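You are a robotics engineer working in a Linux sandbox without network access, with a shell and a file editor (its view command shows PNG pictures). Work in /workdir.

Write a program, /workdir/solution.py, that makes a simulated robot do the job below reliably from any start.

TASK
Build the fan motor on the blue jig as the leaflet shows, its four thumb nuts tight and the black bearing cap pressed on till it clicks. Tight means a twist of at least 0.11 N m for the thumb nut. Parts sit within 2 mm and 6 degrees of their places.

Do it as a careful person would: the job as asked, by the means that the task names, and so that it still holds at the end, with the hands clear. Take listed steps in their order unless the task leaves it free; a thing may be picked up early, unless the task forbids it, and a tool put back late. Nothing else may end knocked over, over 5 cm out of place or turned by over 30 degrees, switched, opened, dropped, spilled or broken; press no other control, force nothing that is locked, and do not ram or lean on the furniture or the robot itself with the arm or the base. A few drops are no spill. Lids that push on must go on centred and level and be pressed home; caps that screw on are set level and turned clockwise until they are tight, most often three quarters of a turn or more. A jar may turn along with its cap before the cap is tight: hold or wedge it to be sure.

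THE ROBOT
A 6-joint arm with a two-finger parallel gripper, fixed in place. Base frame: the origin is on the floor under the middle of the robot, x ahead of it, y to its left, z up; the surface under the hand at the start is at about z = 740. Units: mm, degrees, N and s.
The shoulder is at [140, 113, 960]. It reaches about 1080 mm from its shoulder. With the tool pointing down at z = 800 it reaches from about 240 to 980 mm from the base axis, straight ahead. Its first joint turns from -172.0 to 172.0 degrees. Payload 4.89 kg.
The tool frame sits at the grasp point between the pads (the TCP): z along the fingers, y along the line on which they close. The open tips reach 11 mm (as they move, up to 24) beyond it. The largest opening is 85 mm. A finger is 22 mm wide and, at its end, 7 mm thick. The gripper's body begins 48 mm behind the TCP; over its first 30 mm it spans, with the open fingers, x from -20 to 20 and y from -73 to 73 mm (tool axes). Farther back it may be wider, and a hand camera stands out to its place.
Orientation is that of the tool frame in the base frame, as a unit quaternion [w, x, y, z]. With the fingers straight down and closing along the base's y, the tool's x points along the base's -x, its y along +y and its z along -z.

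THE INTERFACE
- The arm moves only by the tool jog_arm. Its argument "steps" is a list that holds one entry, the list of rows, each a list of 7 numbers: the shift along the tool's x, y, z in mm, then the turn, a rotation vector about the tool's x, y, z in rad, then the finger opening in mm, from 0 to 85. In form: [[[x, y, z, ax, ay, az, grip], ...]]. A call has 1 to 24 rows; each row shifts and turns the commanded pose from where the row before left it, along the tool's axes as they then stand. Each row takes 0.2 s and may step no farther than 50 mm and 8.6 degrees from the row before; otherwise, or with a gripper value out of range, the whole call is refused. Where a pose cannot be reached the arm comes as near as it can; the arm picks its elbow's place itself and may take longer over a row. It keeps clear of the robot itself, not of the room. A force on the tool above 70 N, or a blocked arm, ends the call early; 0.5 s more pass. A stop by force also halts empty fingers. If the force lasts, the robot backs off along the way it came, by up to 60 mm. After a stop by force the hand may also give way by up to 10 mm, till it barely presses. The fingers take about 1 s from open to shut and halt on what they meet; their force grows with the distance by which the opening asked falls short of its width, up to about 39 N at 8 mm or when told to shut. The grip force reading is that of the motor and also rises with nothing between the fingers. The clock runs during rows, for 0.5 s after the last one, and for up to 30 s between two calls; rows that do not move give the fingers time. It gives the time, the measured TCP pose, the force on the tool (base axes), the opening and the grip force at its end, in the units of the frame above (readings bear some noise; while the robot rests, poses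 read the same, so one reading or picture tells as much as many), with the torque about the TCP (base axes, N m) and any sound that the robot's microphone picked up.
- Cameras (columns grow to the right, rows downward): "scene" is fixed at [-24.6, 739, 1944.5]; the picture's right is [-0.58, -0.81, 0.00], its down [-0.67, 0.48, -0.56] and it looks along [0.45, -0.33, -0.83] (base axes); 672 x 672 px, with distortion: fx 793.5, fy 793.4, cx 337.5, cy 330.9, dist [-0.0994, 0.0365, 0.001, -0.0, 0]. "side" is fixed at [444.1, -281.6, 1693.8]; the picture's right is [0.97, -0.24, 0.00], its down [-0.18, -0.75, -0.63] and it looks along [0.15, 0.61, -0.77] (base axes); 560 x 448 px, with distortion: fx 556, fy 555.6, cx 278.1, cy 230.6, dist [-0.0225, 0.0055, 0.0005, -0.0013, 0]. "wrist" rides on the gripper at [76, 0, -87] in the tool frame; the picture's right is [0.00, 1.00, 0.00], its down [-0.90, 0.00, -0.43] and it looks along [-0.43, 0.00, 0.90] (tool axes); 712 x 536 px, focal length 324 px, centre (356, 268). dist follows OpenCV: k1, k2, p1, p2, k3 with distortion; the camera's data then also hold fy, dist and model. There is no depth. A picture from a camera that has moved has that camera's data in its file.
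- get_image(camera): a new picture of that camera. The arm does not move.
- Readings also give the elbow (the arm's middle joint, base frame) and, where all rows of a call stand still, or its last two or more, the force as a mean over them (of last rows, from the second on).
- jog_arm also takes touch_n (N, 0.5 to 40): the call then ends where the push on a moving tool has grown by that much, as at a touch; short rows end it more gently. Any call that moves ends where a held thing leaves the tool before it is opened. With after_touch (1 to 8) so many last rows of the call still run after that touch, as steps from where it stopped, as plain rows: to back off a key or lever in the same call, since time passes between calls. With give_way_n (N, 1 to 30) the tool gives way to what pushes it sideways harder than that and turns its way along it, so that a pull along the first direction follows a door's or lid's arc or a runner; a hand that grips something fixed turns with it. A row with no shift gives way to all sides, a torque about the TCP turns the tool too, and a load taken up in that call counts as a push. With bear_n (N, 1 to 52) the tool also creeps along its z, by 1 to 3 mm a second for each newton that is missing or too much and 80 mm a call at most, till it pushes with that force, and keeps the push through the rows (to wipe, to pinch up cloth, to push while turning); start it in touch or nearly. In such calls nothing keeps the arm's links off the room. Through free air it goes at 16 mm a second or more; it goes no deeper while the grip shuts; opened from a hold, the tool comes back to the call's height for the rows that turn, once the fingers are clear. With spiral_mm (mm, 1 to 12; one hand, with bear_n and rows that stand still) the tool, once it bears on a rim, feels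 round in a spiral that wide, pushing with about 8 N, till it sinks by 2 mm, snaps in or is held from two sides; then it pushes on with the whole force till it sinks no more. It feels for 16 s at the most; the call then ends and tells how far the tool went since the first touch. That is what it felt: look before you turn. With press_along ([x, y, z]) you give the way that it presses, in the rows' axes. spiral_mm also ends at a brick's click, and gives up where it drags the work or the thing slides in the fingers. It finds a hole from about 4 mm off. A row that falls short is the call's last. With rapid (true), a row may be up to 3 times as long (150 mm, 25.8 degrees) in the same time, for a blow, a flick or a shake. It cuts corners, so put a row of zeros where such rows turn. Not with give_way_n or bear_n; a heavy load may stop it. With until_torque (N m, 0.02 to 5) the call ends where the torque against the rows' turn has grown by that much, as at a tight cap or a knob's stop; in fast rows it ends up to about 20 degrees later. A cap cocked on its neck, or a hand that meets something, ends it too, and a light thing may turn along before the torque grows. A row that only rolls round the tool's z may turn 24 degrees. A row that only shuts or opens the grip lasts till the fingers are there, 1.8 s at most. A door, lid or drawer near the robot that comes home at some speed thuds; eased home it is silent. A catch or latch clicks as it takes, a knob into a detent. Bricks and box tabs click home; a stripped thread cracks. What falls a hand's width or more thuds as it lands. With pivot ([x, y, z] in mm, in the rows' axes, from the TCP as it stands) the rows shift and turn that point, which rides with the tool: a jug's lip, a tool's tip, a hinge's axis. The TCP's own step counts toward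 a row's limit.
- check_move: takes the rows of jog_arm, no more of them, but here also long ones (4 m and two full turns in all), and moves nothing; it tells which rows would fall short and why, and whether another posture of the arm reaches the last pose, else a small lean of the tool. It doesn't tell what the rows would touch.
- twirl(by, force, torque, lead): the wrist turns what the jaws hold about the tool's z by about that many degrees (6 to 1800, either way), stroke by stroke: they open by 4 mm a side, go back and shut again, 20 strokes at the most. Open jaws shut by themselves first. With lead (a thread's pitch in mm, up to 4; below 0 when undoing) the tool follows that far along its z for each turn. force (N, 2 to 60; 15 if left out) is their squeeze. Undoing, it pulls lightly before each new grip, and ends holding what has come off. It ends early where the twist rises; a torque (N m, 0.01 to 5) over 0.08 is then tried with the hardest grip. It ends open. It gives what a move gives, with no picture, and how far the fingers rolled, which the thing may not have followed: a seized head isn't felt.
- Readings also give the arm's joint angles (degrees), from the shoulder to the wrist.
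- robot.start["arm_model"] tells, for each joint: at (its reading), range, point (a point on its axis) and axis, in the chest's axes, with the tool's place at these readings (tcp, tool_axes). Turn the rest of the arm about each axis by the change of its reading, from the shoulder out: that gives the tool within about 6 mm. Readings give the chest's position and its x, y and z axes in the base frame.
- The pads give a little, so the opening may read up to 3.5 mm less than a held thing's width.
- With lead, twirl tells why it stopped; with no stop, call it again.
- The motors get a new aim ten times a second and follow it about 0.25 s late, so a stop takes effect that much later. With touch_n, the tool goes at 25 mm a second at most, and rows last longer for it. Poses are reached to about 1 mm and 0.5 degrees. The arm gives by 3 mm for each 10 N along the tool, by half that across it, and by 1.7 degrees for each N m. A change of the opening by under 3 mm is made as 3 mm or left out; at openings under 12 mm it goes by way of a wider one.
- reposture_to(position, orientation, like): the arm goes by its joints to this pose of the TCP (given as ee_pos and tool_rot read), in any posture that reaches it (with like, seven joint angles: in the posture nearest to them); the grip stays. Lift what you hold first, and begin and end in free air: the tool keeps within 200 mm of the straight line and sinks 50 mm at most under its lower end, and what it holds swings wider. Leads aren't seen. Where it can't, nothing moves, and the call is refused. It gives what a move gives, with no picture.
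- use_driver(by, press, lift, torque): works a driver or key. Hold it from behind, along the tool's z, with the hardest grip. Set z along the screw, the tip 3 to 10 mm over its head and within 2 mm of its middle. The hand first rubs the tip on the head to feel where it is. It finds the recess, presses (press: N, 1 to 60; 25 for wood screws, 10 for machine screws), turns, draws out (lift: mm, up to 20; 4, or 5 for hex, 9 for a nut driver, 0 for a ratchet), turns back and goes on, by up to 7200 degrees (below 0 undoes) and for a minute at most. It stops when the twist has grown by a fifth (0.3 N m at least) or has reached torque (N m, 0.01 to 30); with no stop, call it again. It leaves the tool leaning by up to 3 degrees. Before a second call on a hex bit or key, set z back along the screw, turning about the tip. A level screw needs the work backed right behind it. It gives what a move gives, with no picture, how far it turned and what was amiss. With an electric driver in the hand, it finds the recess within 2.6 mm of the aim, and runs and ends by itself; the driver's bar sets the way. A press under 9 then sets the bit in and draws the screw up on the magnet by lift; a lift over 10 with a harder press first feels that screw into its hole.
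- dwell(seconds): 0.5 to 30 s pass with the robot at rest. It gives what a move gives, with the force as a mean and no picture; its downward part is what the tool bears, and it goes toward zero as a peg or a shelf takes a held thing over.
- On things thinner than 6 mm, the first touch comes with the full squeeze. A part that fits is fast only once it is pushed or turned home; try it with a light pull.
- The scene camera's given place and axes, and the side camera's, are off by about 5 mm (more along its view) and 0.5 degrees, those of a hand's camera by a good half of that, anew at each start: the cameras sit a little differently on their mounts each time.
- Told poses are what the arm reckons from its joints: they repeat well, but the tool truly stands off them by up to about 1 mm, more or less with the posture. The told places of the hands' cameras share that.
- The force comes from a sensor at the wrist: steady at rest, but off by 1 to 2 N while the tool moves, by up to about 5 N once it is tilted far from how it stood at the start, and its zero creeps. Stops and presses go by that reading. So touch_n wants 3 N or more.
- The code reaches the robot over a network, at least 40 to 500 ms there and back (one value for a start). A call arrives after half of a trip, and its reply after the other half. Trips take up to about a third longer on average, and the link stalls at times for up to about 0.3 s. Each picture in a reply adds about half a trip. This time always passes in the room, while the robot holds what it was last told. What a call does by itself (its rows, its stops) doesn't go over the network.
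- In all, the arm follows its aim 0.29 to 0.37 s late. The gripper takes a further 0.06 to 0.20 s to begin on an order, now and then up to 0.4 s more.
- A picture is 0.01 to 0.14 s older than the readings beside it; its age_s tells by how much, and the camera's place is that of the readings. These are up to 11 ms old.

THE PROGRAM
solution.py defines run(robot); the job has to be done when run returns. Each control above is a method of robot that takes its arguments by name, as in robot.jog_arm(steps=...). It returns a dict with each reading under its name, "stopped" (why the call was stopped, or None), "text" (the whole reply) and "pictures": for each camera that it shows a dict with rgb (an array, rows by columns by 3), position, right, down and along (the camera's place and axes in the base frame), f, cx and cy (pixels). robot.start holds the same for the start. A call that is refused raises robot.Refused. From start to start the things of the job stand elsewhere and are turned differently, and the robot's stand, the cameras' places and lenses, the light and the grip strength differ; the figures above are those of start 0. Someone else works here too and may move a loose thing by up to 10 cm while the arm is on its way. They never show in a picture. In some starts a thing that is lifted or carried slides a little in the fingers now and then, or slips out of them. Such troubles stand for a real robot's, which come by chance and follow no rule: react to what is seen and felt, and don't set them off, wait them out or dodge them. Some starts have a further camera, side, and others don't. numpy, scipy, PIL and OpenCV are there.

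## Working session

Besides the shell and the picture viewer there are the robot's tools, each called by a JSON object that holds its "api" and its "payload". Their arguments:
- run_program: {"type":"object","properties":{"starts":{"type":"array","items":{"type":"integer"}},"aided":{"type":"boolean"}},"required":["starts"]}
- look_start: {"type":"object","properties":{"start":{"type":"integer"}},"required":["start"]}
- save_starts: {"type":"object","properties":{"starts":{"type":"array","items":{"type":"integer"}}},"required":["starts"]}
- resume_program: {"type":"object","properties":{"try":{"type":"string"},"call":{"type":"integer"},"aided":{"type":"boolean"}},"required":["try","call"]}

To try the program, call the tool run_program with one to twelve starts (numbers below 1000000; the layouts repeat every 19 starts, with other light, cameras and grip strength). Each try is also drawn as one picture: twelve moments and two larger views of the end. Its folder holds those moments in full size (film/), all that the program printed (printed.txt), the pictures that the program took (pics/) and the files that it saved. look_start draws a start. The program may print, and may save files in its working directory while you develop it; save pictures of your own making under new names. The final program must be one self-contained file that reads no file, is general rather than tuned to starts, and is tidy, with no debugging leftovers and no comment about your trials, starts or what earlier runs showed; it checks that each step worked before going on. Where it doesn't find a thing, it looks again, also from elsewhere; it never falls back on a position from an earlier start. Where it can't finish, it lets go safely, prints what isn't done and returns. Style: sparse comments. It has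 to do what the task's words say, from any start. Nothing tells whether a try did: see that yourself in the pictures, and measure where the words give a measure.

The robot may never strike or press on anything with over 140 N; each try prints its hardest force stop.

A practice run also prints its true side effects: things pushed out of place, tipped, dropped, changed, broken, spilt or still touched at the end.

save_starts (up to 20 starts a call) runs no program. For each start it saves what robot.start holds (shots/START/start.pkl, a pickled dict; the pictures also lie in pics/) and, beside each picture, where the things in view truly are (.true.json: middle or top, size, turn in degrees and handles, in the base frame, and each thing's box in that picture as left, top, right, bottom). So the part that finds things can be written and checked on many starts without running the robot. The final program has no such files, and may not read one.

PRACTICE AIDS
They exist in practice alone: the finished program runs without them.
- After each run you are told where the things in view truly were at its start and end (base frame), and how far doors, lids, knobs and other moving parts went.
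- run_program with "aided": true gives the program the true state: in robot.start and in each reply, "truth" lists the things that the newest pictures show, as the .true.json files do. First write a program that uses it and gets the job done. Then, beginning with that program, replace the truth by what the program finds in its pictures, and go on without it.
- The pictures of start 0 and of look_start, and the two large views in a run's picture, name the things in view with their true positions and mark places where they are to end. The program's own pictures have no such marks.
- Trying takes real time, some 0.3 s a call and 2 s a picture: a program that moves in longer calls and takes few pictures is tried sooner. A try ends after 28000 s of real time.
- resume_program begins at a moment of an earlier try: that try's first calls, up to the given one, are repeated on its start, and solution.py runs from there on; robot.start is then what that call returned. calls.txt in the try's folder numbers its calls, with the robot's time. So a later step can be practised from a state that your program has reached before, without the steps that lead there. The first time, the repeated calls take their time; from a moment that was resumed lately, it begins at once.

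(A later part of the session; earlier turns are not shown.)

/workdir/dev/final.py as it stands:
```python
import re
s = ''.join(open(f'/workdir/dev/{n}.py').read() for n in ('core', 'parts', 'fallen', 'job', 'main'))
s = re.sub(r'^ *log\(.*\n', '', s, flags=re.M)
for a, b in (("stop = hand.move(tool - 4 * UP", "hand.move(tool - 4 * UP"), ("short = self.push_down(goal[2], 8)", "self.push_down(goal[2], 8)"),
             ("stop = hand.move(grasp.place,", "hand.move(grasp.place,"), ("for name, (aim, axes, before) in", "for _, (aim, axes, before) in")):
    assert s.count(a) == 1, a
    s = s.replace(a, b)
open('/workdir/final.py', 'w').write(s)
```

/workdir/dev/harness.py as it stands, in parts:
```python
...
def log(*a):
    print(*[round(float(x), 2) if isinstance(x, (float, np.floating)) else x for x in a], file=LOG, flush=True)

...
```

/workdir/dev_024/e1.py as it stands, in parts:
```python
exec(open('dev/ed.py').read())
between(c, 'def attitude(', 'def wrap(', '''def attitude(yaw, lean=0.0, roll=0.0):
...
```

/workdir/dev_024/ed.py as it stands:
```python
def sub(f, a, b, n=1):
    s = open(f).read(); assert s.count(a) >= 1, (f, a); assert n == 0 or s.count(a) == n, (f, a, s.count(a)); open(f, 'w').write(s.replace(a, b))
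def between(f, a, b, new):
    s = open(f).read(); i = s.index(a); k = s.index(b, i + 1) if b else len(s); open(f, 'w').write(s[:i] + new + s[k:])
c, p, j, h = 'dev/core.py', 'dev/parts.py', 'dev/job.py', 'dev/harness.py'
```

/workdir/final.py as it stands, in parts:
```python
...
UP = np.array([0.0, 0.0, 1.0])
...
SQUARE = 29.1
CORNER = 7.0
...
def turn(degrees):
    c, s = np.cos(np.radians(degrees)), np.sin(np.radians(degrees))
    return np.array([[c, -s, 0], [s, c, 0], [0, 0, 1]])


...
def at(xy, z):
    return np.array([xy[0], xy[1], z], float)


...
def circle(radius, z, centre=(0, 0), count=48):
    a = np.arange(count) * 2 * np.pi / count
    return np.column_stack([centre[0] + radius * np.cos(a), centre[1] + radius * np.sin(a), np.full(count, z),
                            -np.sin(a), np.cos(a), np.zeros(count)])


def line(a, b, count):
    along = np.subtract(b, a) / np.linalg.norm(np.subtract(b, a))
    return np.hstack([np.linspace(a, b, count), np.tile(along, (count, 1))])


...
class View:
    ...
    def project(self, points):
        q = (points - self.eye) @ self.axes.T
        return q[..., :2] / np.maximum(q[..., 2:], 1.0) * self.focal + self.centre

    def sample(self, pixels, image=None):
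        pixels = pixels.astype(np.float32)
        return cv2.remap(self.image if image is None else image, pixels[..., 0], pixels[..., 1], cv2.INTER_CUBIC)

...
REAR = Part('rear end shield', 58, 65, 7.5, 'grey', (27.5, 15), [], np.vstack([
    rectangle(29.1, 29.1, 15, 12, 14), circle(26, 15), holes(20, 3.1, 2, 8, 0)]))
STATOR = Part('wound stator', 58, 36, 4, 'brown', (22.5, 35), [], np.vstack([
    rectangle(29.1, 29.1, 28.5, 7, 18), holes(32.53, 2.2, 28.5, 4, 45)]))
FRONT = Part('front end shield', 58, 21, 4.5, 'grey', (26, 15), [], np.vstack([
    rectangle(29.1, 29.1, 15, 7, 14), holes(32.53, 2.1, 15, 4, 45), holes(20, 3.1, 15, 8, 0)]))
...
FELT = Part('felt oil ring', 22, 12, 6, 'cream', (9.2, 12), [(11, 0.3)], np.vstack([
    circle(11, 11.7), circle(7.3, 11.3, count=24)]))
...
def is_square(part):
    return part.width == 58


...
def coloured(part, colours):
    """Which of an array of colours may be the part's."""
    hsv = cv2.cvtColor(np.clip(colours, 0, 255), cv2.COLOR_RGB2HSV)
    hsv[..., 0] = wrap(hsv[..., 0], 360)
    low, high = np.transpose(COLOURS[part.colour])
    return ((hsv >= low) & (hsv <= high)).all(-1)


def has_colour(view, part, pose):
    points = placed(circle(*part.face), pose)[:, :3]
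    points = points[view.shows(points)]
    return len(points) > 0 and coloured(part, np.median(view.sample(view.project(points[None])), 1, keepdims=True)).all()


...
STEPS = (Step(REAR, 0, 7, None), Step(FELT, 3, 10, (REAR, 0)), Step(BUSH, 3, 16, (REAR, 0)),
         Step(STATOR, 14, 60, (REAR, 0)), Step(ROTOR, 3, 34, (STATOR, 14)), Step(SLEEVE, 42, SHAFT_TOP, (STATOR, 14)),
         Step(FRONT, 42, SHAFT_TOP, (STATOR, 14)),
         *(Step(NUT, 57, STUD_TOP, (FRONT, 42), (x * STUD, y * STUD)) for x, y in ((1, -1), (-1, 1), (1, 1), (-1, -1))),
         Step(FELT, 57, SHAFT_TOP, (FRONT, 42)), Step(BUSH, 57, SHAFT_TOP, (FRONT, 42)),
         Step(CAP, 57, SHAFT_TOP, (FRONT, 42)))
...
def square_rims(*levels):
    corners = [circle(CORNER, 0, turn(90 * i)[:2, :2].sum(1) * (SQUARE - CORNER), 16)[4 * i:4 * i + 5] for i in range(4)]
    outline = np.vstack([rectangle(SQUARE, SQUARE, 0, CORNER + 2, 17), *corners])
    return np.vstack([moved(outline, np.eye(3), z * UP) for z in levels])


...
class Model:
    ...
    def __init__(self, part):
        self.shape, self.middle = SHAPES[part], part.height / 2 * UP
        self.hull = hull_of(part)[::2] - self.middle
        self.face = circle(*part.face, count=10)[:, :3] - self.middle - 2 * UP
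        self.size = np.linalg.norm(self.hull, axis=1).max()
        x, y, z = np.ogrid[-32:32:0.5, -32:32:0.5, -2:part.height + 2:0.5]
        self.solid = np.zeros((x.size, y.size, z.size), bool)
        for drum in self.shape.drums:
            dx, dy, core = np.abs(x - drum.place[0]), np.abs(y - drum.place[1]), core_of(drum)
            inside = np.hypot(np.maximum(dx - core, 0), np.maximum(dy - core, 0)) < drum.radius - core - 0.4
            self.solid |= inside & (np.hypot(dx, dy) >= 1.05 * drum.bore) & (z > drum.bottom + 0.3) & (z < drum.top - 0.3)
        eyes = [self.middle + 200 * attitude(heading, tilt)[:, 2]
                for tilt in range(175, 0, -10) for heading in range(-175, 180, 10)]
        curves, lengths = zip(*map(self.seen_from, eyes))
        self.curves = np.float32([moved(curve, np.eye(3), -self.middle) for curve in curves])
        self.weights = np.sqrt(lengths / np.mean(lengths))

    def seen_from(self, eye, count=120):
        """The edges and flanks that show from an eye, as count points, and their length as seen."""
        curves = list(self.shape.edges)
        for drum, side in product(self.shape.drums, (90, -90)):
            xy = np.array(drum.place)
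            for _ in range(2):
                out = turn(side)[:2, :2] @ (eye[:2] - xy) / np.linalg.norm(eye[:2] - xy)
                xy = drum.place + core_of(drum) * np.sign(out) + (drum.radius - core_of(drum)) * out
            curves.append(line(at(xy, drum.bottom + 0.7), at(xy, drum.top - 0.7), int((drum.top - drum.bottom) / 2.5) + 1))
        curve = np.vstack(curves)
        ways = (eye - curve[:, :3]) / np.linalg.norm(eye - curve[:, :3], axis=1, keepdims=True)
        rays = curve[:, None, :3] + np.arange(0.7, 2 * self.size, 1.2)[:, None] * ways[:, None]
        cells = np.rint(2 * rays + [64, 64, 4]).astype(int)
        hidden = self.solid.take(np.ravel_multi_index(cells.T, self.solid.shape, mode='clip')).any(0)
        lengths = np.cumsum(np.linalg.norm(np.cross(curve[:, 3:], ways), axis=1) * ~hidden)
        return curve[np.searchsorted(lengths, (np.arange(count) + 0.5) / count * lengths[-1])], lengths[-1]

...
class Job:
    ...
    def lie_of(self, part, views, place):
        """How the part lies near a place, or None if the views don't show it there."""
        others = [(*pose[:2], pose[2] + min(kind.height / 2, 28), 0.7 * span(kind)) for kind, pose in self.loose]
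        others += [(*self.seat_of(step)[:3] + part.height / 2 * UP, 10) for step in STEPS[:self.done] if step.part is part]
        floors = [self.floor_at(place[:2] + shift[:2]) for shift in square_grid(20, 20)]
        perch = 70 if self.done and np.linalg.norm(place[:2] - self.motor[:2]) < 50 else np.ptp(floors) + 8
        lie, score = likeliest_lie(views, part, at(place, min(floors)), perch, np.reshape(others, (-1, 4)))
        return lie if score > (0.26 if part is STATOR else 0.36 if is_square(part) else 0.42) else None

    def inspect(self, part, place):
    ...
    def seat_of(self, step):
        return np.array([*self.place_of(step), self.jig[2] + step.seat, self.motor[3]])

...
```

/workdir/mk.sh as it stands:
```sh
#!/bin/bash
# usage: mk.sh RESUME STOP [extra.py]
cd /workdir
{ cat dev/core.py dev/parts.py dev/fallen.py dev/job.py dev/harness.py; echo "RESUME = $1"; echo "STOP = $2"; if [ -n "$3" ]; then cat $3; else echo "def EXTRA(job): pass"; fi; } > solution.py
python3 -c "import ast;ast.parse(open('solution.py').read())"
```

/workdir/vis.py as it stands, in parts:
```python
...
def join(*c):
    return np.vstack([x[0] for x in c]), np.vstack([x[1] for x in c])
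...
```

```bash
cd /workdir; cat > /tmp/e.py <<'E'
exec(open('dev/ed.py').read())
f='dev/fallen.py'
sub(j, '''        return lie if score > (0.26 if part is STATOR else 0.36 if is_square(part) else 0.42) else None
''', '''        return lie if score > {STATOR: 0.26, REAR: 0.36, FRONT: 0.36, FELT: 0.62}.get(part, 0.42) else None
''')
sub(p, '''    return len(points) > 0 and coloured(part, np.median(view.sample(view.project(points[None])), 1, keepdims=True)).all()
''', '''    if len(points) == 0:
        return False
    return coloured(part, np.median(view.sample(view.project(points[None])), 1, keepdims=True)).all()
''')
sub(f, '''    corners = [circle(CORNER, 0, turn(90 * i)[:2, :2].sum(1) * (SQUARE - CORNER), 16)[4 * i:4 * i + 5] for i in range(4)]
''', '''    centres = [turn(90 * i)[:2, :2].sum(1) * (SQUARE - CORNER) for i in range(4)]
    corners = [circle(CORNER, 0, centre, 16)[4 * i:4 * i + 5] for i, centre in enumerate(centres)]
''')
sub(f, '''            self.solid |= inside & (np.hypot(dx, dy) >= 1.05 * drum.bore) & (z > drum.bottom + 0.3) & (z < drum.top - 0.3)
''', '''            wall = inside & (np.hypot(dx, dy) >= 1.05 * drum.bore)
            self.solid |= wall & (z > drum.bottom + 0.3) & (z < drum.top - 0.3)
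''')
sub(f, '''            curves.append(line(at(xy, drum.bottom + 0.7), at(xy, drum.top - 0.7), int((drum.top - drum.bottom) / 2.5) + 1))
''', '''            points = int((drum.top - drum.bottom) / 2.5) + 1
            curves.append(line(at(xy, drum.bottom + 0.7), at(xy, drum.top - 0.7), points))
''')
sub(j, '''        others += [(*self.seat_of(step)[:3] + part.height / 2 * UP, 10) for step in STEPS[:self.done] if step.part is part]
''', '''        others += [(*self.seat_of(step)[:3] + part.height / 2 * UP, 10)
                   for step in STEPS[:self.done] if step.part is part]
''')
sub(j, "spot_", "site", 0)
E
python3 /tmp/e.py; python3 dev/final.py; awk 'length>120{print FILENAME":"FNR": "length}' final.py; ./mk.sh None 99
```

```text
(no output)
```

{"api": "run_program", "payload": {"starts": [100,101,102,103,104,105,106,107,108,109,110,111], "aided": true}}

```text
start 100: the program ran to its end; ended at 841 s after 472 calls; force stops 0; side effects: none; picture: runs/029_start100/film.png
truly, at the start (base frame, mm): motor jig middle [820.0, 315.0, 752.0], turned -90.0 degrees; rear end shield middle [730.0, 513.0, 776.0], turned -86.0 degrees; wound stator middle [837.0, 519.0, 762.0], turned -86.0 degrees; rotor middle [856.0, 70.0, 798.0], turned -90.0 degrees; spacer sleeve middle [856.0, 132.0, 749.0], turned -90.0 degrees; front end shield middle [831.0, 615.0, 754.0], turned -86.0 degrees; felt oil ring middle [700.0, 631.0, 750.0], turned -86.0 degrees; bronze bush middle [790.0, 132.0, 753.0], turned -90.0 degrees; felt oil ring middle [747.0, 586.0, 750.0], turned -86.0 degrees; bronze bush middle [790.0, 70.0, 753.0], turned -90.0 degrees; bearing cap middle [856.0, 8.0, 754.0], turned -90.0 degrees; thumb nut middle [724.0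, 132.0, 751.0], turned -90.0 degrees; thumb nut middle [724.0, 70.0, 751.0], turned -90.0 degrees; thumb nut middle [724.0, 8.0, 751.0], turned -90.0 degrees; thumb nut middle [790.0, 8.0, 751.0], turned -90.0 degrees
truly, at the end (base frame, mm): motor jig middle [820.0, 315.0, 752.0], turned -90.0 degrees; rear end shield middle [820.0, 315.0, 790.0], turned -91.0 degrees; wound stator middle [821.0, 315.0, 790.0], turned -91.0 degrees; rotor middle [820.0, 315.0, 815.0], turned -90.0 degrees; spacer sleeve middle [821.0, 315.0, 806.0], turned -72.0 degrees; front end shield middle [821.0, 315.0, 810.0], turned -91.0 degrees; felt oil ring middle [820.0, 315.0, 821.0], turned -86.0 degrees; bronze bush middle [820.0, 315.0, 770.0], turned -89.0 degrees; felt oil ring middle [820.0, 315.0, 767.0], turned -84.0 degrees; bronze bush middle [820.0, 315.0, 824.0], turned -91.0 degrees; bearing cap middle [821.0, 315.0, 826.0], turned -91.0 degrees; thumb nut middle [843.0, 292.0, 822.0], turned -124.0 degrees; thumb nut middle [797.0, 338.0, 822.0], turned -121.0 degrees; thumb nut middle [797.0, 292.0, 822.0], turned -56.0 degrees; thumb nut middle [843.0, 338.0, 822.0], turned -39.0 degrees; motor leaflet middle [1098.0, 284.0, 873.0], turned -102.0 degrees
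OK 14

start 101: the program ran to its end; ended at 730 s after 419 calls; force stops 0; side effects: none; picture: runs/029_start101/film.png
truly, at the start (base frame, mm): motor jig middle [720.0, 215.0, 752.0], turned -90.0 degrees; rear end shield middle [632.0, 410.0, 776.0], turned -93.0 degrees; wound stator middle [739.0, 404.0, 762.0], turned -93.0 degrees; rotor middle [756.0, -49.0, 798.0], turned -89.0 degrees; spacer sleeve middle [755.0, 13.0, 749.0], turned -89.0 degrees; front end shield middle [745.0, 500.0, 754.0], turned -93.0 degrees; felt oil ring middle [617.0, 531.0, 750.0], turned -93.0 degrees; bronze bush middle [689.0, 12.0, 753.0], turned -89.0 degrees; felt oil ring middle [658.0, 481.0, 750.0], turned -93.0 degrees; bronze bush middle [690.0, -50.0, 753.0], turned -89.0 degrees; bearing cap middle [757.0, -111.0, 754.0], turned -89.0 degrees; thumb nut middle [623.0, 11.0, 751.0], turned -89.0 degrees; thumb nut middle [624.0, -51.0, 751.0], turned -89.0 degrees; thumb nut middle [625.0, -113.0, 751.0], turned -89.0 degrees; thumb nut middle [691.0, -112.0, 751.0], turned -89.0 degrees; rotor tray middle [690.0, -50.0, 751.0], turned -89.0 degrees
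truly, at the end (base frame, mm): motor jig middle [720.0, 215.0, 752.0], turned -90.0 degrees; rear end shield middle [720.0, 215.0, 790.0], turned -91.0 degrees; wound stator middle [720.0, 215.0, 790.0], turned -91.0 degrees; rotor middle [719.0, 215.0, 815.0], turned -91.0 degrees; spacer sleeve middle [719.0, 214.0, 806.0], turned -90.0 degrees; front end shield middle [720.0, 215.0, 810.0], turned -91.0 degrees; felt oil ring middle [720.0, 215.0, 821.0], turned -96.0 degrees; bronze bush middle [720.0, 215.0, 770.0], turned -90.0 degrees; felt oil ring middle [720.0, 215.0, 767.0], turned -94.0 degrees; bronze bush middle [719.0, 215.0, 824.0], turned -90.0 degrees; bearing cap middle [720.0, 215.0, 826.0], turned -90.0 degrees; thumb nut middle [743.0, 192.0, 822.0], turned -131.0 degrees; thumb nut middle [697.0, 238.0, 822.0], turned -131.0 degrees; thumb nut middle [697.0, 192.0, 822.0], turned -48.0 degrees; thumb nut middle [743.0, 238.0, 822.0], turned -46.0 degrees; motor leaflet middle [1032.0, 244.0, 873.0], turned -89.0 degrees
OK 14

start 102: the program ran to its end; ended at 1084 s after 587 calls; force stops 0; side effects: none; picture: runs/029_start102/film.png
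truly, at the start (base frame, mm): motor jig middle [820.0, 215.0, 752.0], turned -90.0 degrees; rear end shield middle [739.0, 406.0, 776.0], turned -82.0 degrees; wound stator middle [846.0, 421.0, 762.0], turned -82.0 degrees; rotor middle [856.0, -30.0, 798.0], turned -90.0 degrees; spacer sleeve middle [856.0, 32.0, 749.0], turned -90.0 degrees; front end shield middle [833.0, 516.0, 754.0], turned -82.0 degrees; felt oil ring middle [701.0, 522.0, 750.0], turned -82.0 degrees; bronze bush middle [790.0, 32.0, 753.0], turned -90.0 degrees; felt oil ring middle [751.0, 481.0, 750.0], turned -82.0 degrees; bronze bush middle [790.0, -30.0, 753.0], turned -90.0 degrees; bearing cap middle [856.0, -92.0, 754.0], turned -90.0 degrees; thumb nut middle [724.0, 32.0, 751.0], turned -90.0 degrees; thumb nut middle [724.0, -30.0, 751.0], turned -90.0 degrees; thumb nut middle [724.0, -92.0, 751.0], turned -90.0 degrees; thumb nut middle [790.0, -92.0, 751.0], turned -90.0 degrees; rotor tray middle [790.0, -30.0, 751.0], turned -90.0 degrees
truly, at the end (base frame, mm): motor jig middle [820.0, 215.0, 752.0], turned -90.0 degrees; rear end shield middle [820.0, 215.0, 790.0], turned -91.0 degrees; wound stator middle [819.0, 215.0, 790.0], turned -91.0 degrees; rotor middle [820.0, 215.0, 815.0], turned -91.0 degrees; front end shield middle [820.0, 215.0, 810.0], turned -91.0 degrees; felt oil ring middle [820.0, 215.0, 821.0], turned -78.0 degrees; bronze bush middle [820.0, 215.0, 824.0], turned -91.0 degrees; bearing cap middle [781.0, -66.0, 754.0], turned -86.0 degrees; thumb nut middle [843.0, 192.0, 822.0], turned -130.0 degrees; thumb nut middle [797.0, 238.0, 822.0], turned -124.0 degrees; thumb nut middle [797.0, 192.0, 822.0], turned -49.0 degrees; thumb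 nut middle [843.0, 238.0, 822.0], turned -41.0 degrees; rotor tray middle [790.0, -30.0, 751.0], turned -90.0 degrees; motor leaflet middle [1094.0, 244.0, 873.0], turned -88.0 degrees
FAIL 13 Trouble('the bearing cap could not be stood up again')

start 103: the program ran to its end; ended at 889 s after 442 calls; force stops 0; side effects: none; picture: runs/029_start103/film.png
truly, at the start (base frame, mm): motor jig middle [820.0, 265.0, 752.0], turned -90.0 degrees; rear end shield middle [726.0, 462.0, 776.0], turned -95.0 degrees; wound stator middle [833.0, 452.0, 762.0], turned -95.0 degrees; rotor middle [856.0, 20.0, 798.0], turned -90.0 degrees; spacer sleeve middle [856.0, 82.0, 749.0], turned -90.0 degrees; front end shield middle [842.0, 547.0, 754.0], turned -95.0 degrees; felt oil ring middle [715.0, 583.0, 750.0], turned -95.0 degrees; bronze bush middle [790.0, 82.0, 753.0], turned -90.0 degrees; felt oil ring middle [754.0, 531.0, 750.0], turned -95.0 degrees; bronze bush middle [790.0, 20.0, 753.0], turned -90.0 degrees; bearing cap middle [856.0, -42.0, 754.0], turned -90.0 degrees; thumb nut middle [724.0, 82.0, 751.0], turned -90.0 degrees; thumb nut middle [724.0, 20.0, 751.0], turned -90.0 degrees; thumb nut middle [724.0, -42.0, 751.0], turned -90.0 degrees; thumb nut middle [790.0, -42.0, 751.0], turned -90.0 degrees; rotor tray middle [790.0, 20.0, 751.0], turned -90.0 degrees
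truly, at the end (base frame, mm): motor jig middle [725.0, 260.0, 752.0], turned -90.0 degrees; rear end shield middle [725.0, 260.0, 790.0], turned -91.0 degrees; wound stator middle [725.0, 261.0, 790.0], turned -91.0 degrees; rotor middle [725.0, 261.0, 815.0], turned -91.0 degrees; spacer sleeve middle [725.0, 261.0, 806.0], turned -91.0 degrees; front end shield middle [725.0, 261.0, 810.0], turned -91.0 degrees; felt oil ring middle [725.0, 261.0, 821.0], turned -99.0 degrees; bronze bush middle [725.0, 261.0, 770.0], turned -91.0 degrees; felt oil ring middle [725.0, 260.0, 767.0], turned -97.0 degrees; bronze bush middle [725.0, 261.0, 824.0], turned -91.0 degrees; bearing cap middle [725.0, 261.0, 826.0], turned -92.0 degrees; thumb nut middle [748.0, 237.0, 822.0], turned -135.0 degrees; thumb nut middle [703.0, 284.0, 822.0], turned -124.0 degrees; thumb nut middle [749.0, 283.0, 822.0], turned -44.0 degrees; thumb nut middle [702.0, 238.0, 822.0], turned -45.0 degrees; rotor tray middle [790.0, 20.0, 751.0], turned -90.0 degrees
OK 14

start 104: the program ran to its end; ended at 777 s after 428 calls; force stops 0; side effects: none; picture: runs/029_start104/film.png
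truly, at the start (base frame, mm): motor jig middle [770.0, 165.0, 752.0], turned -90.0 degrees; rear end shield middle [688.0, 348.0, 776.0], turned -88.0 degrees; wound stator middle [796.0, 352.0, 762.0], turned -88.0 degrees; rotor middle [806.0, -80.0, 798.0], turned -90.0 degrees; spacer sleeve middle [806.0, -18.0, 749.0], turned -90.0 degrees; front end shield middle [793.0, 448.0, 754.0], turned -88.0 degrees; felt oil ring middle [662.0, 467.0, 750.0], turned -88.0 degrees; bronze bush middle [740.0, -18.0, 753.0], turned -90.0 degrees; felt oil ring middle [708.0, 421.0, 750.0], turned -88.0 degrees; bronze bush middle [740.0, -80.0, 753.0], turned -90.0 degrees; bearing cap middle [806.0, -142.0, 754.0], turned -90.0 degrees; thumb nut middle [674.0, -18.0, 751.0], turned -90.0 degrees; thumb nut middle [674.0, -80.0, 751.0], turned -90.0 degrees; thumb nut middle [674.0, -142.0, 751.0], turned -90.0 degrees; thumb nut middle [740.0, -142.0, 751.0], turned -90.0 degrees; motor casting tray middle [741.0, 398.0, 746.0], turned -88.0 degrees
truly, at the end (base frame, mm): motor jig middle [770.0, 165.0, 752.0], turned -90.0 degrees; rear end shield middle [770.0, 165.0, 790.0], turned -91.0 degrees; wound stator middle [770.0, 165.0, 790.0], turned -90.0 degrees; rotor middle [770.0, 165.0, 815.0], turned -91.0 degrees; spacer sleeve middle [770.0, 165.0, 806.0], turned -91.0 degrees; front end shield middle [770.0, 165.0, 810.0], turned -90.0 degrees; felt oil ring middle [770.0, 164.0, 821.0], turned -88.0 degrees; bronze bush middle [770.0, 165.0, 770.0], turned -91.0 degrees; felt oil ring middle [770.0, 165.0, 767.0], turned -90.0 degrees; bronze bush middle [770.0, 164.0, 824.0], turned -91.0 degrees; bearing cap middle [770.0, 165.0, 826.0], turned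 -91.0 degrees; thumb nut middle [793.0, 142.0, 822.0], turned -127.0 degrees; thumb nut middle [747.0, 188.0, 822.0], turned -129.0 degrees; thumb nut middle [747.0, 142.0, 822.0], turned -43.0 degrees; thumb nut middle [793.0, 188.0, 822.0], turned -38.0 degrees; motor leaflet middle [1040.0, 138.0, 873.0], turned -96.0 degrees
OK 14

start 105: the program ran to its end; ended at 764 s after 467 calls; force stops 0; side effects: none; picture: runs/029_start105/film.png
truly, at the start (base frame, mm): motor jig middle [670.0, 315.0, 752.0], turned -90.0 degrees; rear end shield middle [591.0, 514.0, 776.0], turned -84.0 degrees; wound stator middle [699.0, 526.0, 762.0], turned -84.0 degrees; rotor middle [706.0, 70.0, 798.0], turned -90.0 degrees; spacer sleeve middle [706.0, 132.0, 749.0], turned -90.0 degrees; front end shield middle [689.0, 621.0, 754.0], turned -84.0 degrees; felt oil ring middle [557.0, 631.0, 750.0], turned -84.0 degrees; bronze bush middle [640.0, 132.0, 753.0], turned -90.0 degrees; felt oil ring middle [606.0, 588.0, 750.0], turned -84.0 degrees; bronze bush middle [640.0, 70.0, 753.0], turned -90.0 degrees; bearing cap middle [706.0, 8.0, 754.0], turned -90.0 degrees; thumb nut middle [574.0, 132.0, 751.0], turned -90.0 degrees; thumb nut middle [574.0, 70.0, 751.0], turned -90.0 degrees; thumb nut middle [574.0, 8.0, 751.0], turned -90.0 degrees; thumb nut middle [640.0, 8.0, 751.0], turned -90.0 degrees
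truly, at the end (base frame, mm): motor jig middle [670.0, 315.0, 752.0], turned -90.0 degrees; rear end shield middle [670.0, 315.0, 790.0], turned -91.0 degrees; wound stator middle [671.0, 315.0, 790.0], turned -91.0 degrees; rotor middle [671.0, 315.0, 815.0], turned -92.0 degrees; spacer sleeve middle [671.0, 315.0, 806.0], turned -68.0 degrees; front end shield middle [670.0, 315.0, 810.0], turned -91.0 degrees; felt oil ring middle [671.0, 315.0, 821.0], turned -85.0 degrees; bronze bush middle [671.0, 315.0, 770.0], turned -84.0 degrees; felt oil ring middle [671.0, 315.0, 767.0], turned -83.0 degrees; bronze bush middle [671.0, 315.0, 824.0], turned -91.0 degrees; bearing cap middle [670.0, 315.0, 826.0], turned -90.0 degrees; thumb nut middle [693.0, 292.0, 822.0], turned -127.0 degrees; thumb nut middle [647.0, 338.0, 822.0], turned -127.0 degrees; thumb nut middle [647.0, 292.0, 822.0], turned -55.0 degrees; thumb nut middle [693.0, 338.0, 822.0], turned -62.0 degrees; motor leaflet middle [981.0, 308.0, 873.0], turned -87.0 degrees
OK 14

start 106: the program ran to its end; ended at 780 s after 426 calls; force stops 0; side effects: none; picture: runs/029_start106/film.png
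truly, at the start (base frame, mm): motor jig middle [670.0, 215.0, 752.0], turned -90.0 degrees; rear end shield middle [568.0, 433.0, 776.0], turned -90.0 degrees; wound stator middle [676.0, 433.0, 762.0], turned -90.0 degrees; rotor middle [706.0, -30.0, 798.0], turned -90.0 degrees; spacer sleeve middle [706.0, 32.0, 749.0], turned -90.0 degrees; front end shield middle [676.0, 529.0, 754.0], turned -90.0 degrees; felt oil ring middle [546.0, 553.0, 750.0], turned -90.0 degrees; bronze bush middle [640.0, 32.0, 753.0], turned -90.0 degrees; felt oil ring middle [590.0, 505.0, 750.0], turned -90.0 degrees; bronze bush middle [640.0, -30.0, 753.0], turned -90.0 degrees; bearing cap middle [706.0, -92.0, 754.0], turned -90.0 degrees; thumb nut middle [574.0, 32.0, 751.0], turned -90.0 degrees; thumb nut middle [574.0, -30.0, 751.0], turned -90.0 degrees; thumb nut middle [574.0, -92.0, 751.0], turned -90.0 degrees; thumb nut middle [640.0, -92.0, 751.0], turned -90.0 degrees; rotor tray middle [640.0, -30.0, 751.0], turned -90.0 degrees
truly, at the end (base frame, mm): motor jig middle [670.0, 215.0, 752.0], turned -90.0 degrees; rear end shield middle [670.0, 215.0, 790.0], turned -91.0 degrees; wound stator middle [670.0, 215.0, 790.0], turned -91.0 degrees; rotor middle [669.0, 214.0, 815.0], turned -91.0 degrees; spacer sleeve middle [669.0, 214.0, 806.0], turned -66.0 degrees; front end shield middle [670.0, 214.0, 810.0], turned -91.0 degrees; felt oil ring middle [669.0, 214.0, 821.0], turned -91.0 degrees; bronze bush middle [670.0, 215.0, 770.0], turned -98.0 degrees; felt oil ring middle [670.0, 215.0, 767.0], turned -98.0 degrees; bronze bush middle [669.0, 214.0, 824.0], turned -91.0 degrees; bearing cap middle [669.0, 214.0, 826.0], turned -91.0 degrees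; thumb nut middle [693.0, 192.0, 822.0], turned -132.0 degrees; thumb nut middle [647.0, 238.0, 822.0], turned -109.0 degrees; thumb nut middle [647.0, 192.0, 822.0], turned -46.0 degrees; thumb nut middle [693.0, 238.0, 822.0], turned -35.0 degrees; motor leaflet middle [971.0, 213.0, 873.0], turned -103.0 degrees
OK 14

start 107: the program ran to its end; ended at 866 s after 493 calls; force stops 0; side effects: none; picture: runs/029_start107/film.png
truly, at the start (base frame, mm): motor jig middle [670.0, 265.0, 752.0], turned -90.0 degrees; rear end shield middle [569.0, 481.0, 776.0], turned -92.0 degrees; wound stator middle [677.0, 478.0, 762.0], turned -92.0 degrees; rotor middle [706.0, 20.0, 798.0], turned -90.0 degrees; spacer sleeve middle [706.0, 82.0, 749.0], turned -90.0 degrees; front end shield middle [680.0, 574.0, 754.0], turned -92.0 degrees; felt oil ring middle [551.0, 601.0, 750.0], turned -92.0 degrees; bronze bush middle [640.0, 82.0, 753.0], turned -90.0 degrees; felt oil ring middle [593.0, 552.0, 750.0], turned -92.0 degrees; bronze bush middle [640.0, 20.0, 753.0], turned -90.0 degrees; bearing cap middle [706.0, -42.0, 754.0], turned -90.0 degrees; thumb nut middle [574.0, 82.0, 751.0], turned -90.0 degrees; thumb nut middle [574.0, 20.0, 751.0], turned -90.0 degrees; thumb nut middle [574.0, -42.0, 751.0], turned -90.0 degrees; thumb nut middle [640.0, -42.0, 751.0], turned -90.0 degrees; motor casting tray middle [625.0, 527.0, 746.0], turned -92.0 degrees
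truly, at the end (base frame, mm): motor jig middle [670.0, 265.0, 752.0], turned -90.0 degrees; rear end shield middle [670.0, 265.0, 790.0], turned -91.0 degrees; wound stator middle [670.0, 265.0, 790.0], turned -91.0 degrees; rotor middle [670.0, 265.0, 815.0], turned -105.0 degrees; spacer sleeve middle [670.0, 265.0, 806.0], turned -135.0 degrees; front end shield middle [670.0, 265.0, 810.0], turned -91.0 degrees; felt oil ring middle [670.0, 264.0, 821.0], turned -92.0 degrees; bronze bush middle [670.0, 265.0, 770.0], turned -75.0 degrees; felt oil ring middle [670.0, 265.0, 767.0], turned -90.0 degrees; bronze bush middle [670.0, 265.0, 824.0], turned -90.0 degrees; bearing cap middle [670.0, 265.0, 826.0], turned -91.0 degrees; thumb nut middle [693.0, 242.0, 822.0], turned -133.0 degrees; thumb nut middle [647.0, 288.0, 822.0], turned -150.0 degrees; thumb nut middle [647.0, 242.0, 822.0], turned -81.0 degrees; thumb nut middle [693.0, 288.0, 822.0], turned -49.0 degrees; motor leaflet middle [942.0, 257.0, 873.0], turned -97.0 degrees
OK 14

start 108: the program ran to its end; ended at 894 s after 455 calls; force stops 0; side effects: none; picture: runs/029_start108/film.png
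truly, at the start (base frame, mm): motor jig middle [820.0, 315.0, 752.0], turned -90.0 degrees; rear end shield middle [732.0, 494.0, 776.0], turned -85.0 degrees; wound stator middle [840.0, 504.0, 762.0], turned -85.0 degrees; rotor middle [856.0, 70.0, 798.0], turned -90.0 degrees; spacer sleeve middle [856.0, 132.0, 749.0], turned -90.0 degrees; front end shield middle [831.0, 600.0, 754.0], turned -85.0 degrees; felt oil ring middle [700.0, 612.0, 750.0], turned -85.0 degrees; bronze bush middle [790.0, 132.0, 753.0], turned -90.0 degrees; felt oil ring middle [748.0, 568.0, 750.0], turned -85.0 degrees; bronze bush middle [790.0, 70.0, 753.0], turned -90.0 degrees; bearing cap middle [856.0, 8.0, 754.0], turned -90.0 degrees; thumb nut middle [724.0, 132.0, 751.0], turned -90.0 degrees; thumb nut middle [724.0, 70.0, 751.0], turned -90.0 degrees; thumb nut middle [724.0, 8.0, 751.0], turned -90.0 degrees; thumb nut middle [790.0, 8.0, 751.0], turned -90.0 degrees
truly, at the end (base frame, mm): motor jig middle [820.0, 315.0, 752.0], turned -90.0 degrees; rear end shield middle [820.0, 315.0, 790.0], turned -91.0 degrees; wound stator middle [820.0, 315.0, 790.0], turned -91.0 degrees; rotor middle [820.0, 316.0, 815.0], turned -91.0 degrees; spacer sleeve middle [820.0, 316.0, 806.0], turned -90.0 degrees; front end shield middle [820.0, 316.0, 810.0], turned -91.0 degrees; felt oil ring middle [819.0, 316.0, 821.0], turned -84.0 degrees; bronze bush middle [820.0, 315.0, 770.0], turned -90.0 degrees; felt oil ring middle [820.0, 315.0, 767.0], turned -84.0 degrees; bronze bush middle [819.0, 315.0, 824.0], turned -91.0 degrees; bearing cap middle [820.0, 316.0, 826.0], turned -91.0 degrees; thumb nut middle [843.0, 292.0, 822.0], turned -126.0 degrees; thumb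 nut middle [797.0, 338.0, 822.0], turned -118.0 degrees; thumb nut middle [797.0, 292.0, 822.0], turned -37.0 degrees; thumb nut middle [843.0, 338.0, 822.0], turned -42.0 degrees; motor casting tray middle [782.0, 547.0, 746.0], turned -85.0 degrees
OK 14

start 109: the program ran to its end; ended at 836 s after 440 calls; force stops 0; side effects: none; picture: runs/029_start109/film.png
truly, at the start (base frame, mm): motor jig middle [820.0, 315.0, 752.0], turned -90.0 degrees; rear end shield middle [709.0, 516.0, 776.0], turned -94.0 degrees; wound stator middle [817.0, 508.0, 762.0], turned -94.0 degrees; rotor middle [856.0, 70.0, 798.0], turned -90.0 degrees; spacer sleeve middle [856.0, 132.0, 749.0], turned -90.0 degrees; front end shield middle [824.0, 604.0, 754.0], turned -94.0 degrees; felt oil ring middle [696.0, 637.0, 750.0], turned -94.0 degrees; bronze bush middle [790.0, 132.0, 753.0], turned -90.0 degrees; felt oil ring middle [736.0, 586.0, 750.0], turned -94.0 degrees; bronze bush middle [790.0, 70.0, 753.0], turned -90.0 degrees; bearing cap middle [856.0, 8.0, 754.0], turned -90.0 degrees; thumb nut middle [724.0, 132.0, 751.0], turned -90.0 degrees; thumb nut middle [724.0, 70.0, 751.0], turned -90.0 degrees; thumb nut middle [724.0, 8.0, 751.0], turned -90.0 degrees; thumb nut middle [790.0, 8.0, 751.0], turned -90.0 degrees
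truly, at the end (base frame, mm): motor jig middle [820.0, 315.0, 752.0], turned -90.0 degrees; rear end shield middle [820.0, 315.0, 790.0], turned -91.0 degrees; wound stator middle [820.0, 315.0, 790.0], turned -90.0 degrees; rotor middle [820.0, 315.0, 815.0], turned -91.0 degrees; spacer sleeve middle [820.0, 315.0, 806.0], turned -91.0 degrees; front end shield middle [820.0, 315.0, 810.0], turned -91.0 degrees; felt oil ring middle [820.0, 315.0, 821.0], turned -96.0 degrees; bronze bush middle [820.0, 315.0, 770.0], turned -90.0 degrees; felt oil ring middle [820.0, 315.0, 767.0], turned -95.0 degrees; bronze bush middle [820.0, 315.0, 824.0], turned -91.0 degrees; bearing cap middle [820.0, 315.0, 826.0], turned -91.0 degrees; thumb nut middle [797.0, 338.0, 822.0], turned -126.0 degrees; thumb nut middle [842.0, 292.0, 822.0], turned -125.0 degrees; thumb nut middle [797.0, 292.0, 822.0], turned -40.0 degrees; thumb nut middle [843.0, 338.0, 822.0], turned -45.0 degrees; motor leaflet middle [1085.0, 301.0, 873.0], turned -87.0 degrees
OK 14

start 110: the program ran to its end; ended at 734 s after 434 calls; force stops 0; side effects: none; picture: runs/029_start110/film.png
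truly, at the start (base frame, mm): motor jig middle [820.0, 215.0, 752.0], turned -90.0 degrees; rear end shield middle [708.0, 419.0, 776.0], turned -98.0 degrees; wound stator middle [815.0, 404.0, 762.0], turned -98.0 degrees; rotor middle [856.0, -30.0, 798.0], turned -90.0 degrees; spacer sleeve middle [856.0, 32.0, 749.0], turned -90.0 degrees; front end shield middle [828.0, 499.0, 754.0], turned -98.0 degrees; felt oil ring middle [703.0, 541.0, 750.0], turned -98.0 degrees; bronze bush middle [790.0, 32.0, 753.0], turned -90.0 degrees; felt oil ring middle [740.0, 488.0, 750.0], turned -98.0 degrees; bronze bush middle [790.0, -30.0, 753.0], turned -90.0 degrees; bearing cap middle [856.0, -92.0, 754.0], turned -90.0 degrees; thumb nut middle [724.0, 32.0, 751.0], turned -90.0 degrees; thumb nut middle [724.0, -30.0, 751.0], turned -90.0 degrees; thumb nut middle [724.0, -92.0, 751.0], turned -90.0 degrees; thumb nut middle [790.0, -92.0, 751.0], turned -90.0 degrees
truly, at the end (base frame, mm): motor jig middle [820.0, 215.0, 752.0], turned -90.0 degrees; rear end shield middle [820.0, 215.0, 790.0], turned -91.0 degrees; wound stator middle [820.0, 215.0, 790.0], turned -91.0 degrees; rotor middle [820.0, 215.0, 815.0], turned -91.0 degrees; spacer sleeve middle [820.0, 215.0, 806.0], turned -91.0 degrees; front end shield middle [820.0, 215.0, 810.0], turned -91.0 degrees; felt oil ring middle [820.0, 215.0, 821.0], turned -103.0 degrees; bronze bush middle [820.0, 215.0, 770.0], turned -90.0 degrees; felt oil ring middle [820.0, 215.0, 767.0], turned -102.0 degrees; bronze bush middle [820.0, 215.0, 824.0], turned -91.0 degrees; bearing cap middle [820.0, 215.0, 826.0], turned -91.0 degrees; thumb nut middle [843.0, 192.0, 822.0], turned -128.0 degrees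; thumb nut middle [797.0, 238.0, 822.0], turned -127.0 degrees; thumb nut middle [797.0, 192.0, 822.0], turned -97.0 degrees; thumb nut middle [843.0, 238.0, 822.0], turned -45.0 degrees; motor leaflet middle [1091.0, 234.0, 873.0], turned -80.0 degrees
OK 14

start 111: the program ran to its end; ended at 873 s after 437 calls; force stops 0; side effects: none; picture: runs/029_start111/film.png
truly, at the start (base frame, mm): motor jig middle [670.0, 265.0, 752.0], turned -90.0 degrees; rear end shield middle [564.0, 483.0, 776.0], turned -95.0 degrees; wound stator middle [672.0, 474.0, 762.0], turned -95.0 degrees; rotor middle [706.0, 20.0, 798.0], turned -90.0 degrees; spacer sleeve middle [706.0, 82.0, 749.0], turned -90.0 degrees; front end shield middle [679.0, 570.0, 754.0], turned -95.0 degrees; felt oil ring middle [552.0, 604.0, 750.0], turned -95.0 degrees; bronze bush middle [640.0, 82.0, 753.0], turned -90.0 degrees; felt oil ring middle [592.0, 553.0, 750.0], turned -95.0 degrees; bronze bush middle [640.0, 20.0, 753.0], turned -90.0 degrees; bearing cap middle [706.0, -42.0, 754.0], turned -90.0 degrees; thumb nut middle [574.0, 82.0, 751.0], turned -90.0 degrees; thumb nut middle [574.0, 20.0, 751.0], turned -90.0 degrees; thumb nut middle [574.0, -42.0, 751.0], turned -90.0 degrees; thumb nut middle [640.0, -42.0, 751.0], turned -90.0 degrees; motor casting tray middle [622.0, 526.0, 746.0], turned -95.0 degrees
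truly, at the end (base frame, mm): motor jig middle [670.0, 265.0, 752.0], turned -90.0 degrees; rear end shield middle [670.0, 265.0, 790.0], turned -91.0 degrees; wound stator middle [669.0, 265.0, 790.0], turned -91.0 degrees; rotor middle [670.0, 265.0, 815.0], turned -91.0 degrees; spacer sleeve middle [671.0, 266.0, 806.0], turned -91.0 degrees; front end shield middle [670.0, 266.0, 810.0], turned -91.0 degrees; felt oil ring middle [670.0, 266.0, 821.0], turned -98.0 degrees; bronze bush middle [670.0, 265.0, 770.0], turned -89.0 degrees; felt oil ring middle [670.0, 265.0, 767.0], turned -94.0 degrees; bronze bush middle [670.0, 266.0, 824.0], turned -91.0 degrees; bearing cap middle [670.0, 266.0, 826.0], turned -92.0 degrees; thumb nut middle [693.0, 242.0, 822.0], turned -125.0 degrees; thumb nut middle [647.0, 288.0, 822.0], turned -126.0 degrees; thumb nut middle [647.0, 242.0, 822.0], turned -43.0 degrees; thumb nut middle [693.0, 288.0, 822.0], turned -41.0 degrees; motor leaflet middle [954.0, 265.0, 873.0], turned -108.0 degrees
OK 14
```

```bash
cd /workdir; awk '/--- step 13 /,0' runs/029_start102/log.txt | grep -v -E "^ *(File|raise|job|return|fitted|\^|~)|stock|carry at|free place" | sed 's/  */ /g' | cut -c1-150 | head -60
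```

```text
--- step 13 call 423 t 735.1
<425> jig [0.17 0.13 0. 0.16] 0.87 [np.float64(0.87), np.float64(0.87)]
 motor [-0.02 0.17 42. -1.09] 0.59
 shaft [0.5 0.25 0. ] 0.74
bearing cap above [855.37 -93.13 743.89 0. ] 0.78 [true [856.0, -92.0] foot -13.6 yaw -90.0 tilt 0]
<430> down [-0. -0. 0.] 46 [-2.29 1.66 0. 0. ] 0.02 
<433><435><437> lies 3 0.43 [890.25 -65.99 764.36] [-0.9 0. -0.44] [true [781.0, -66.0] foot -13.6 yaw -86.0 tilt 0]
 grasp -2.64 [885.04 -65.96 781.38] [-0.26 30. -0. ] 54 4.14 1.0
 gripped 0.31 0.0
<445><447><449> lies 3 0.47 [894.43 -38.48 761.48] [-0.96 0.01 -0.29] [true [781.0, -66.0] foot -13.6 yaw -86.0 tilt 0]
 grasp -2.07 [894.43 -38.48 778.83] [-0.33 -0. 0. ] 54 -17.13 1.0
 gripped 0.22 0.0
<457><459><461> lies 3 0.47 [895.27 -25.84 758.91] [-0.96 -0. -0.28] [true [781.0, -66.0] foot -13.6 yaw -86.0 tilt 0]
 grasp -3.95 [886.6 -25.85 773.93] [ 0.06 30. 0. ] 46 13.47 1.0
 gripped 0.39 0.0
<469><471><473> lies 3 0.46 [894.85 -17.47 761.23] [-0.96 -0. -0.29] [true [781.0, -66.0] foot -13.6 yaw -86.0 tilt 0]
 grasp -4.05 [894.85 -17.47 778.58] [ 0.25 -0. 0. ] 46 -16.57 1.0
 gripped 0.41 0.0
<481><483><485> lies 3 0.47 [895.9 -9.11 756.67] [-0.96 -0. -0.28] [true [781.0, -66.0] foot -13.6 yaw -86.0 tilt 0]
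 grasp -5.46 [887.22 -9.13 771.7 ] [ 0.13 30. 0. ] 40 13.79 1.0
 gripped 0.31 0.0
<493><495><497> lies 3 0.46 [894.99 -8.65 761.27] [-0.96 -0. -0.28] [true [781.0, -66.0] foot -13.6 yaw -86.0 tilt 0]
 grasp -5.54 [894.99 -8.65 778.62] [ 0.08 -0. 0. ] 40 -16.12 1.0
 gripped 0.69 0.0
<505><507><509> lies 3 0.45 [894.71 -13.45 762.3 ] [-0.96 0. -0.29] [true [781.0, -66.0] foot -13.6 yaw -86.0 tilt 0]
 grasp -13.14 [889.37 -2.87 779.83] [-90.02 30. 16.94] 29 0 1.5
 gripped 0.54 0.0
<517><519><521> lies 3 0.46 [894.57 -15.25 762.06] [-0.96 -0. -0.28] [true [781.0, -66.0] foot -13.6 yaw -86.0 tilt 0]
 grasp -13.95 [890.06 -3.81 777.14] [ 90.24 -15. -16.5 ] 26.0 0 1.5
 gripped 0.77 0.0
<529><531><533> lies 3 0.45 [894.69 -13.95 761.5 ] [-0.96 -0. -0.29] [true [781.0, -66.0] foot -13.6 yaw -86.0 tilt 0]
 grasp -13.95 [889.46 -6.98 778.91] [-89.72 0. 16.62] 26.0 0 1.5
 gripped 0.98 0.0
<541><543><545> lies 3 0.47 [894.65 -12.68 762.53] [-0.96 0. -0.28] [true [781.0, -66.0] foot -13.6 yaw -86.0 tilt 0]
 grasp -14.1 [889.25 -10.6 781.11] [ 89.79 15. -16.24] 26.0 0 1.5
 gripped 0.28 0.0
<553><555><557> lies 3 0.45 [895.68 -8.1 758.53] [-0.96 0. -0.28] [true [781.0, -66.0] foot -13.6 yaw -86.0 tilt 0]
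 grasp -6.21 [887.01 -8.1 773.55] [-0.04 30. 0. ] 37.0 13.65 1.0
 gripped 0.41 0.0
<565><567><569> lies 3 0.46 [895.37 -10.37 759.58] [-0.96 0. -0.29] [true [781.0, -66.0] foot -13.6 yaw -86.0 tilt 0]
 grasp -6.3 [895.37 -10.37 776.92] [-0.02 -0. 0. ] 37.0 -16.64 1.0
 gripped 0.72 0.0
<577><579><581> lies 3 0.46 [894.38 -13.53 762.86] [-0.96 -0. -0.28] [true [781.0, -66.0] foot -13.6 yaw -86.0 tilt 0]
Traceback (most recent call last):
<run_path>.Trouble: the bearing cap could not be stood up again

<582><583><584><585>
```

```bash
cd /workdir; cat > dev/odd.py <<'E'
import glob,re,sys
for d in sorted(glob.glob(f'runs/{sys.argv[1]}_start*')):
    t=open(d+'/log.txt').read(); out=[]
    for i,seg in enumerate(re.split(r'--- step \d+ call',t)[1:]):
        n={k:len(re.findall(p,seg)) for k,p in dict(above=' above ',low='lowered',spiral='spiral',LOST='LOST',down='set down',lies='lies 3',seat='seated',jig=r'  jig \[',gostop='go stop').items()}
        base=dict(above=1,low=1,seat=1,jig=1)
        x=[f'{k}{v}' for k,v in n.items() if v!=base.get(k,0)]
        if x and i<14: out.append(f"{i}:"+','.join(x))
    print(d[9:],' '.join(out))
E
python3 dev/odd.py 029
```

```text
start100 3:above2,down1,jig2 5:above2,lies1,jig2 6:above2,down1,jig2
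start101 3:spiral1 11:above2
start102 6:above3,down2,jig3 13:low0,lies13,seat0
start103 3:spiral1 6:above2,down1,jig2 9:gostop1
start104 1:gostop1 3:spiral1
start105 0:above3,down2,jig3 5:low2,jig2 6:spiral1
start106 6:spiral1
start107 4:low5,spiral4,jig5 5:above2,lies1,jig2 7:spiral1
start108 3:above2,down1,jig2 6:above2,down1,jig2
start109 6:above2,down1,jig2 11:gostop1
start110 6:above2,down1,jig2
start111 
```

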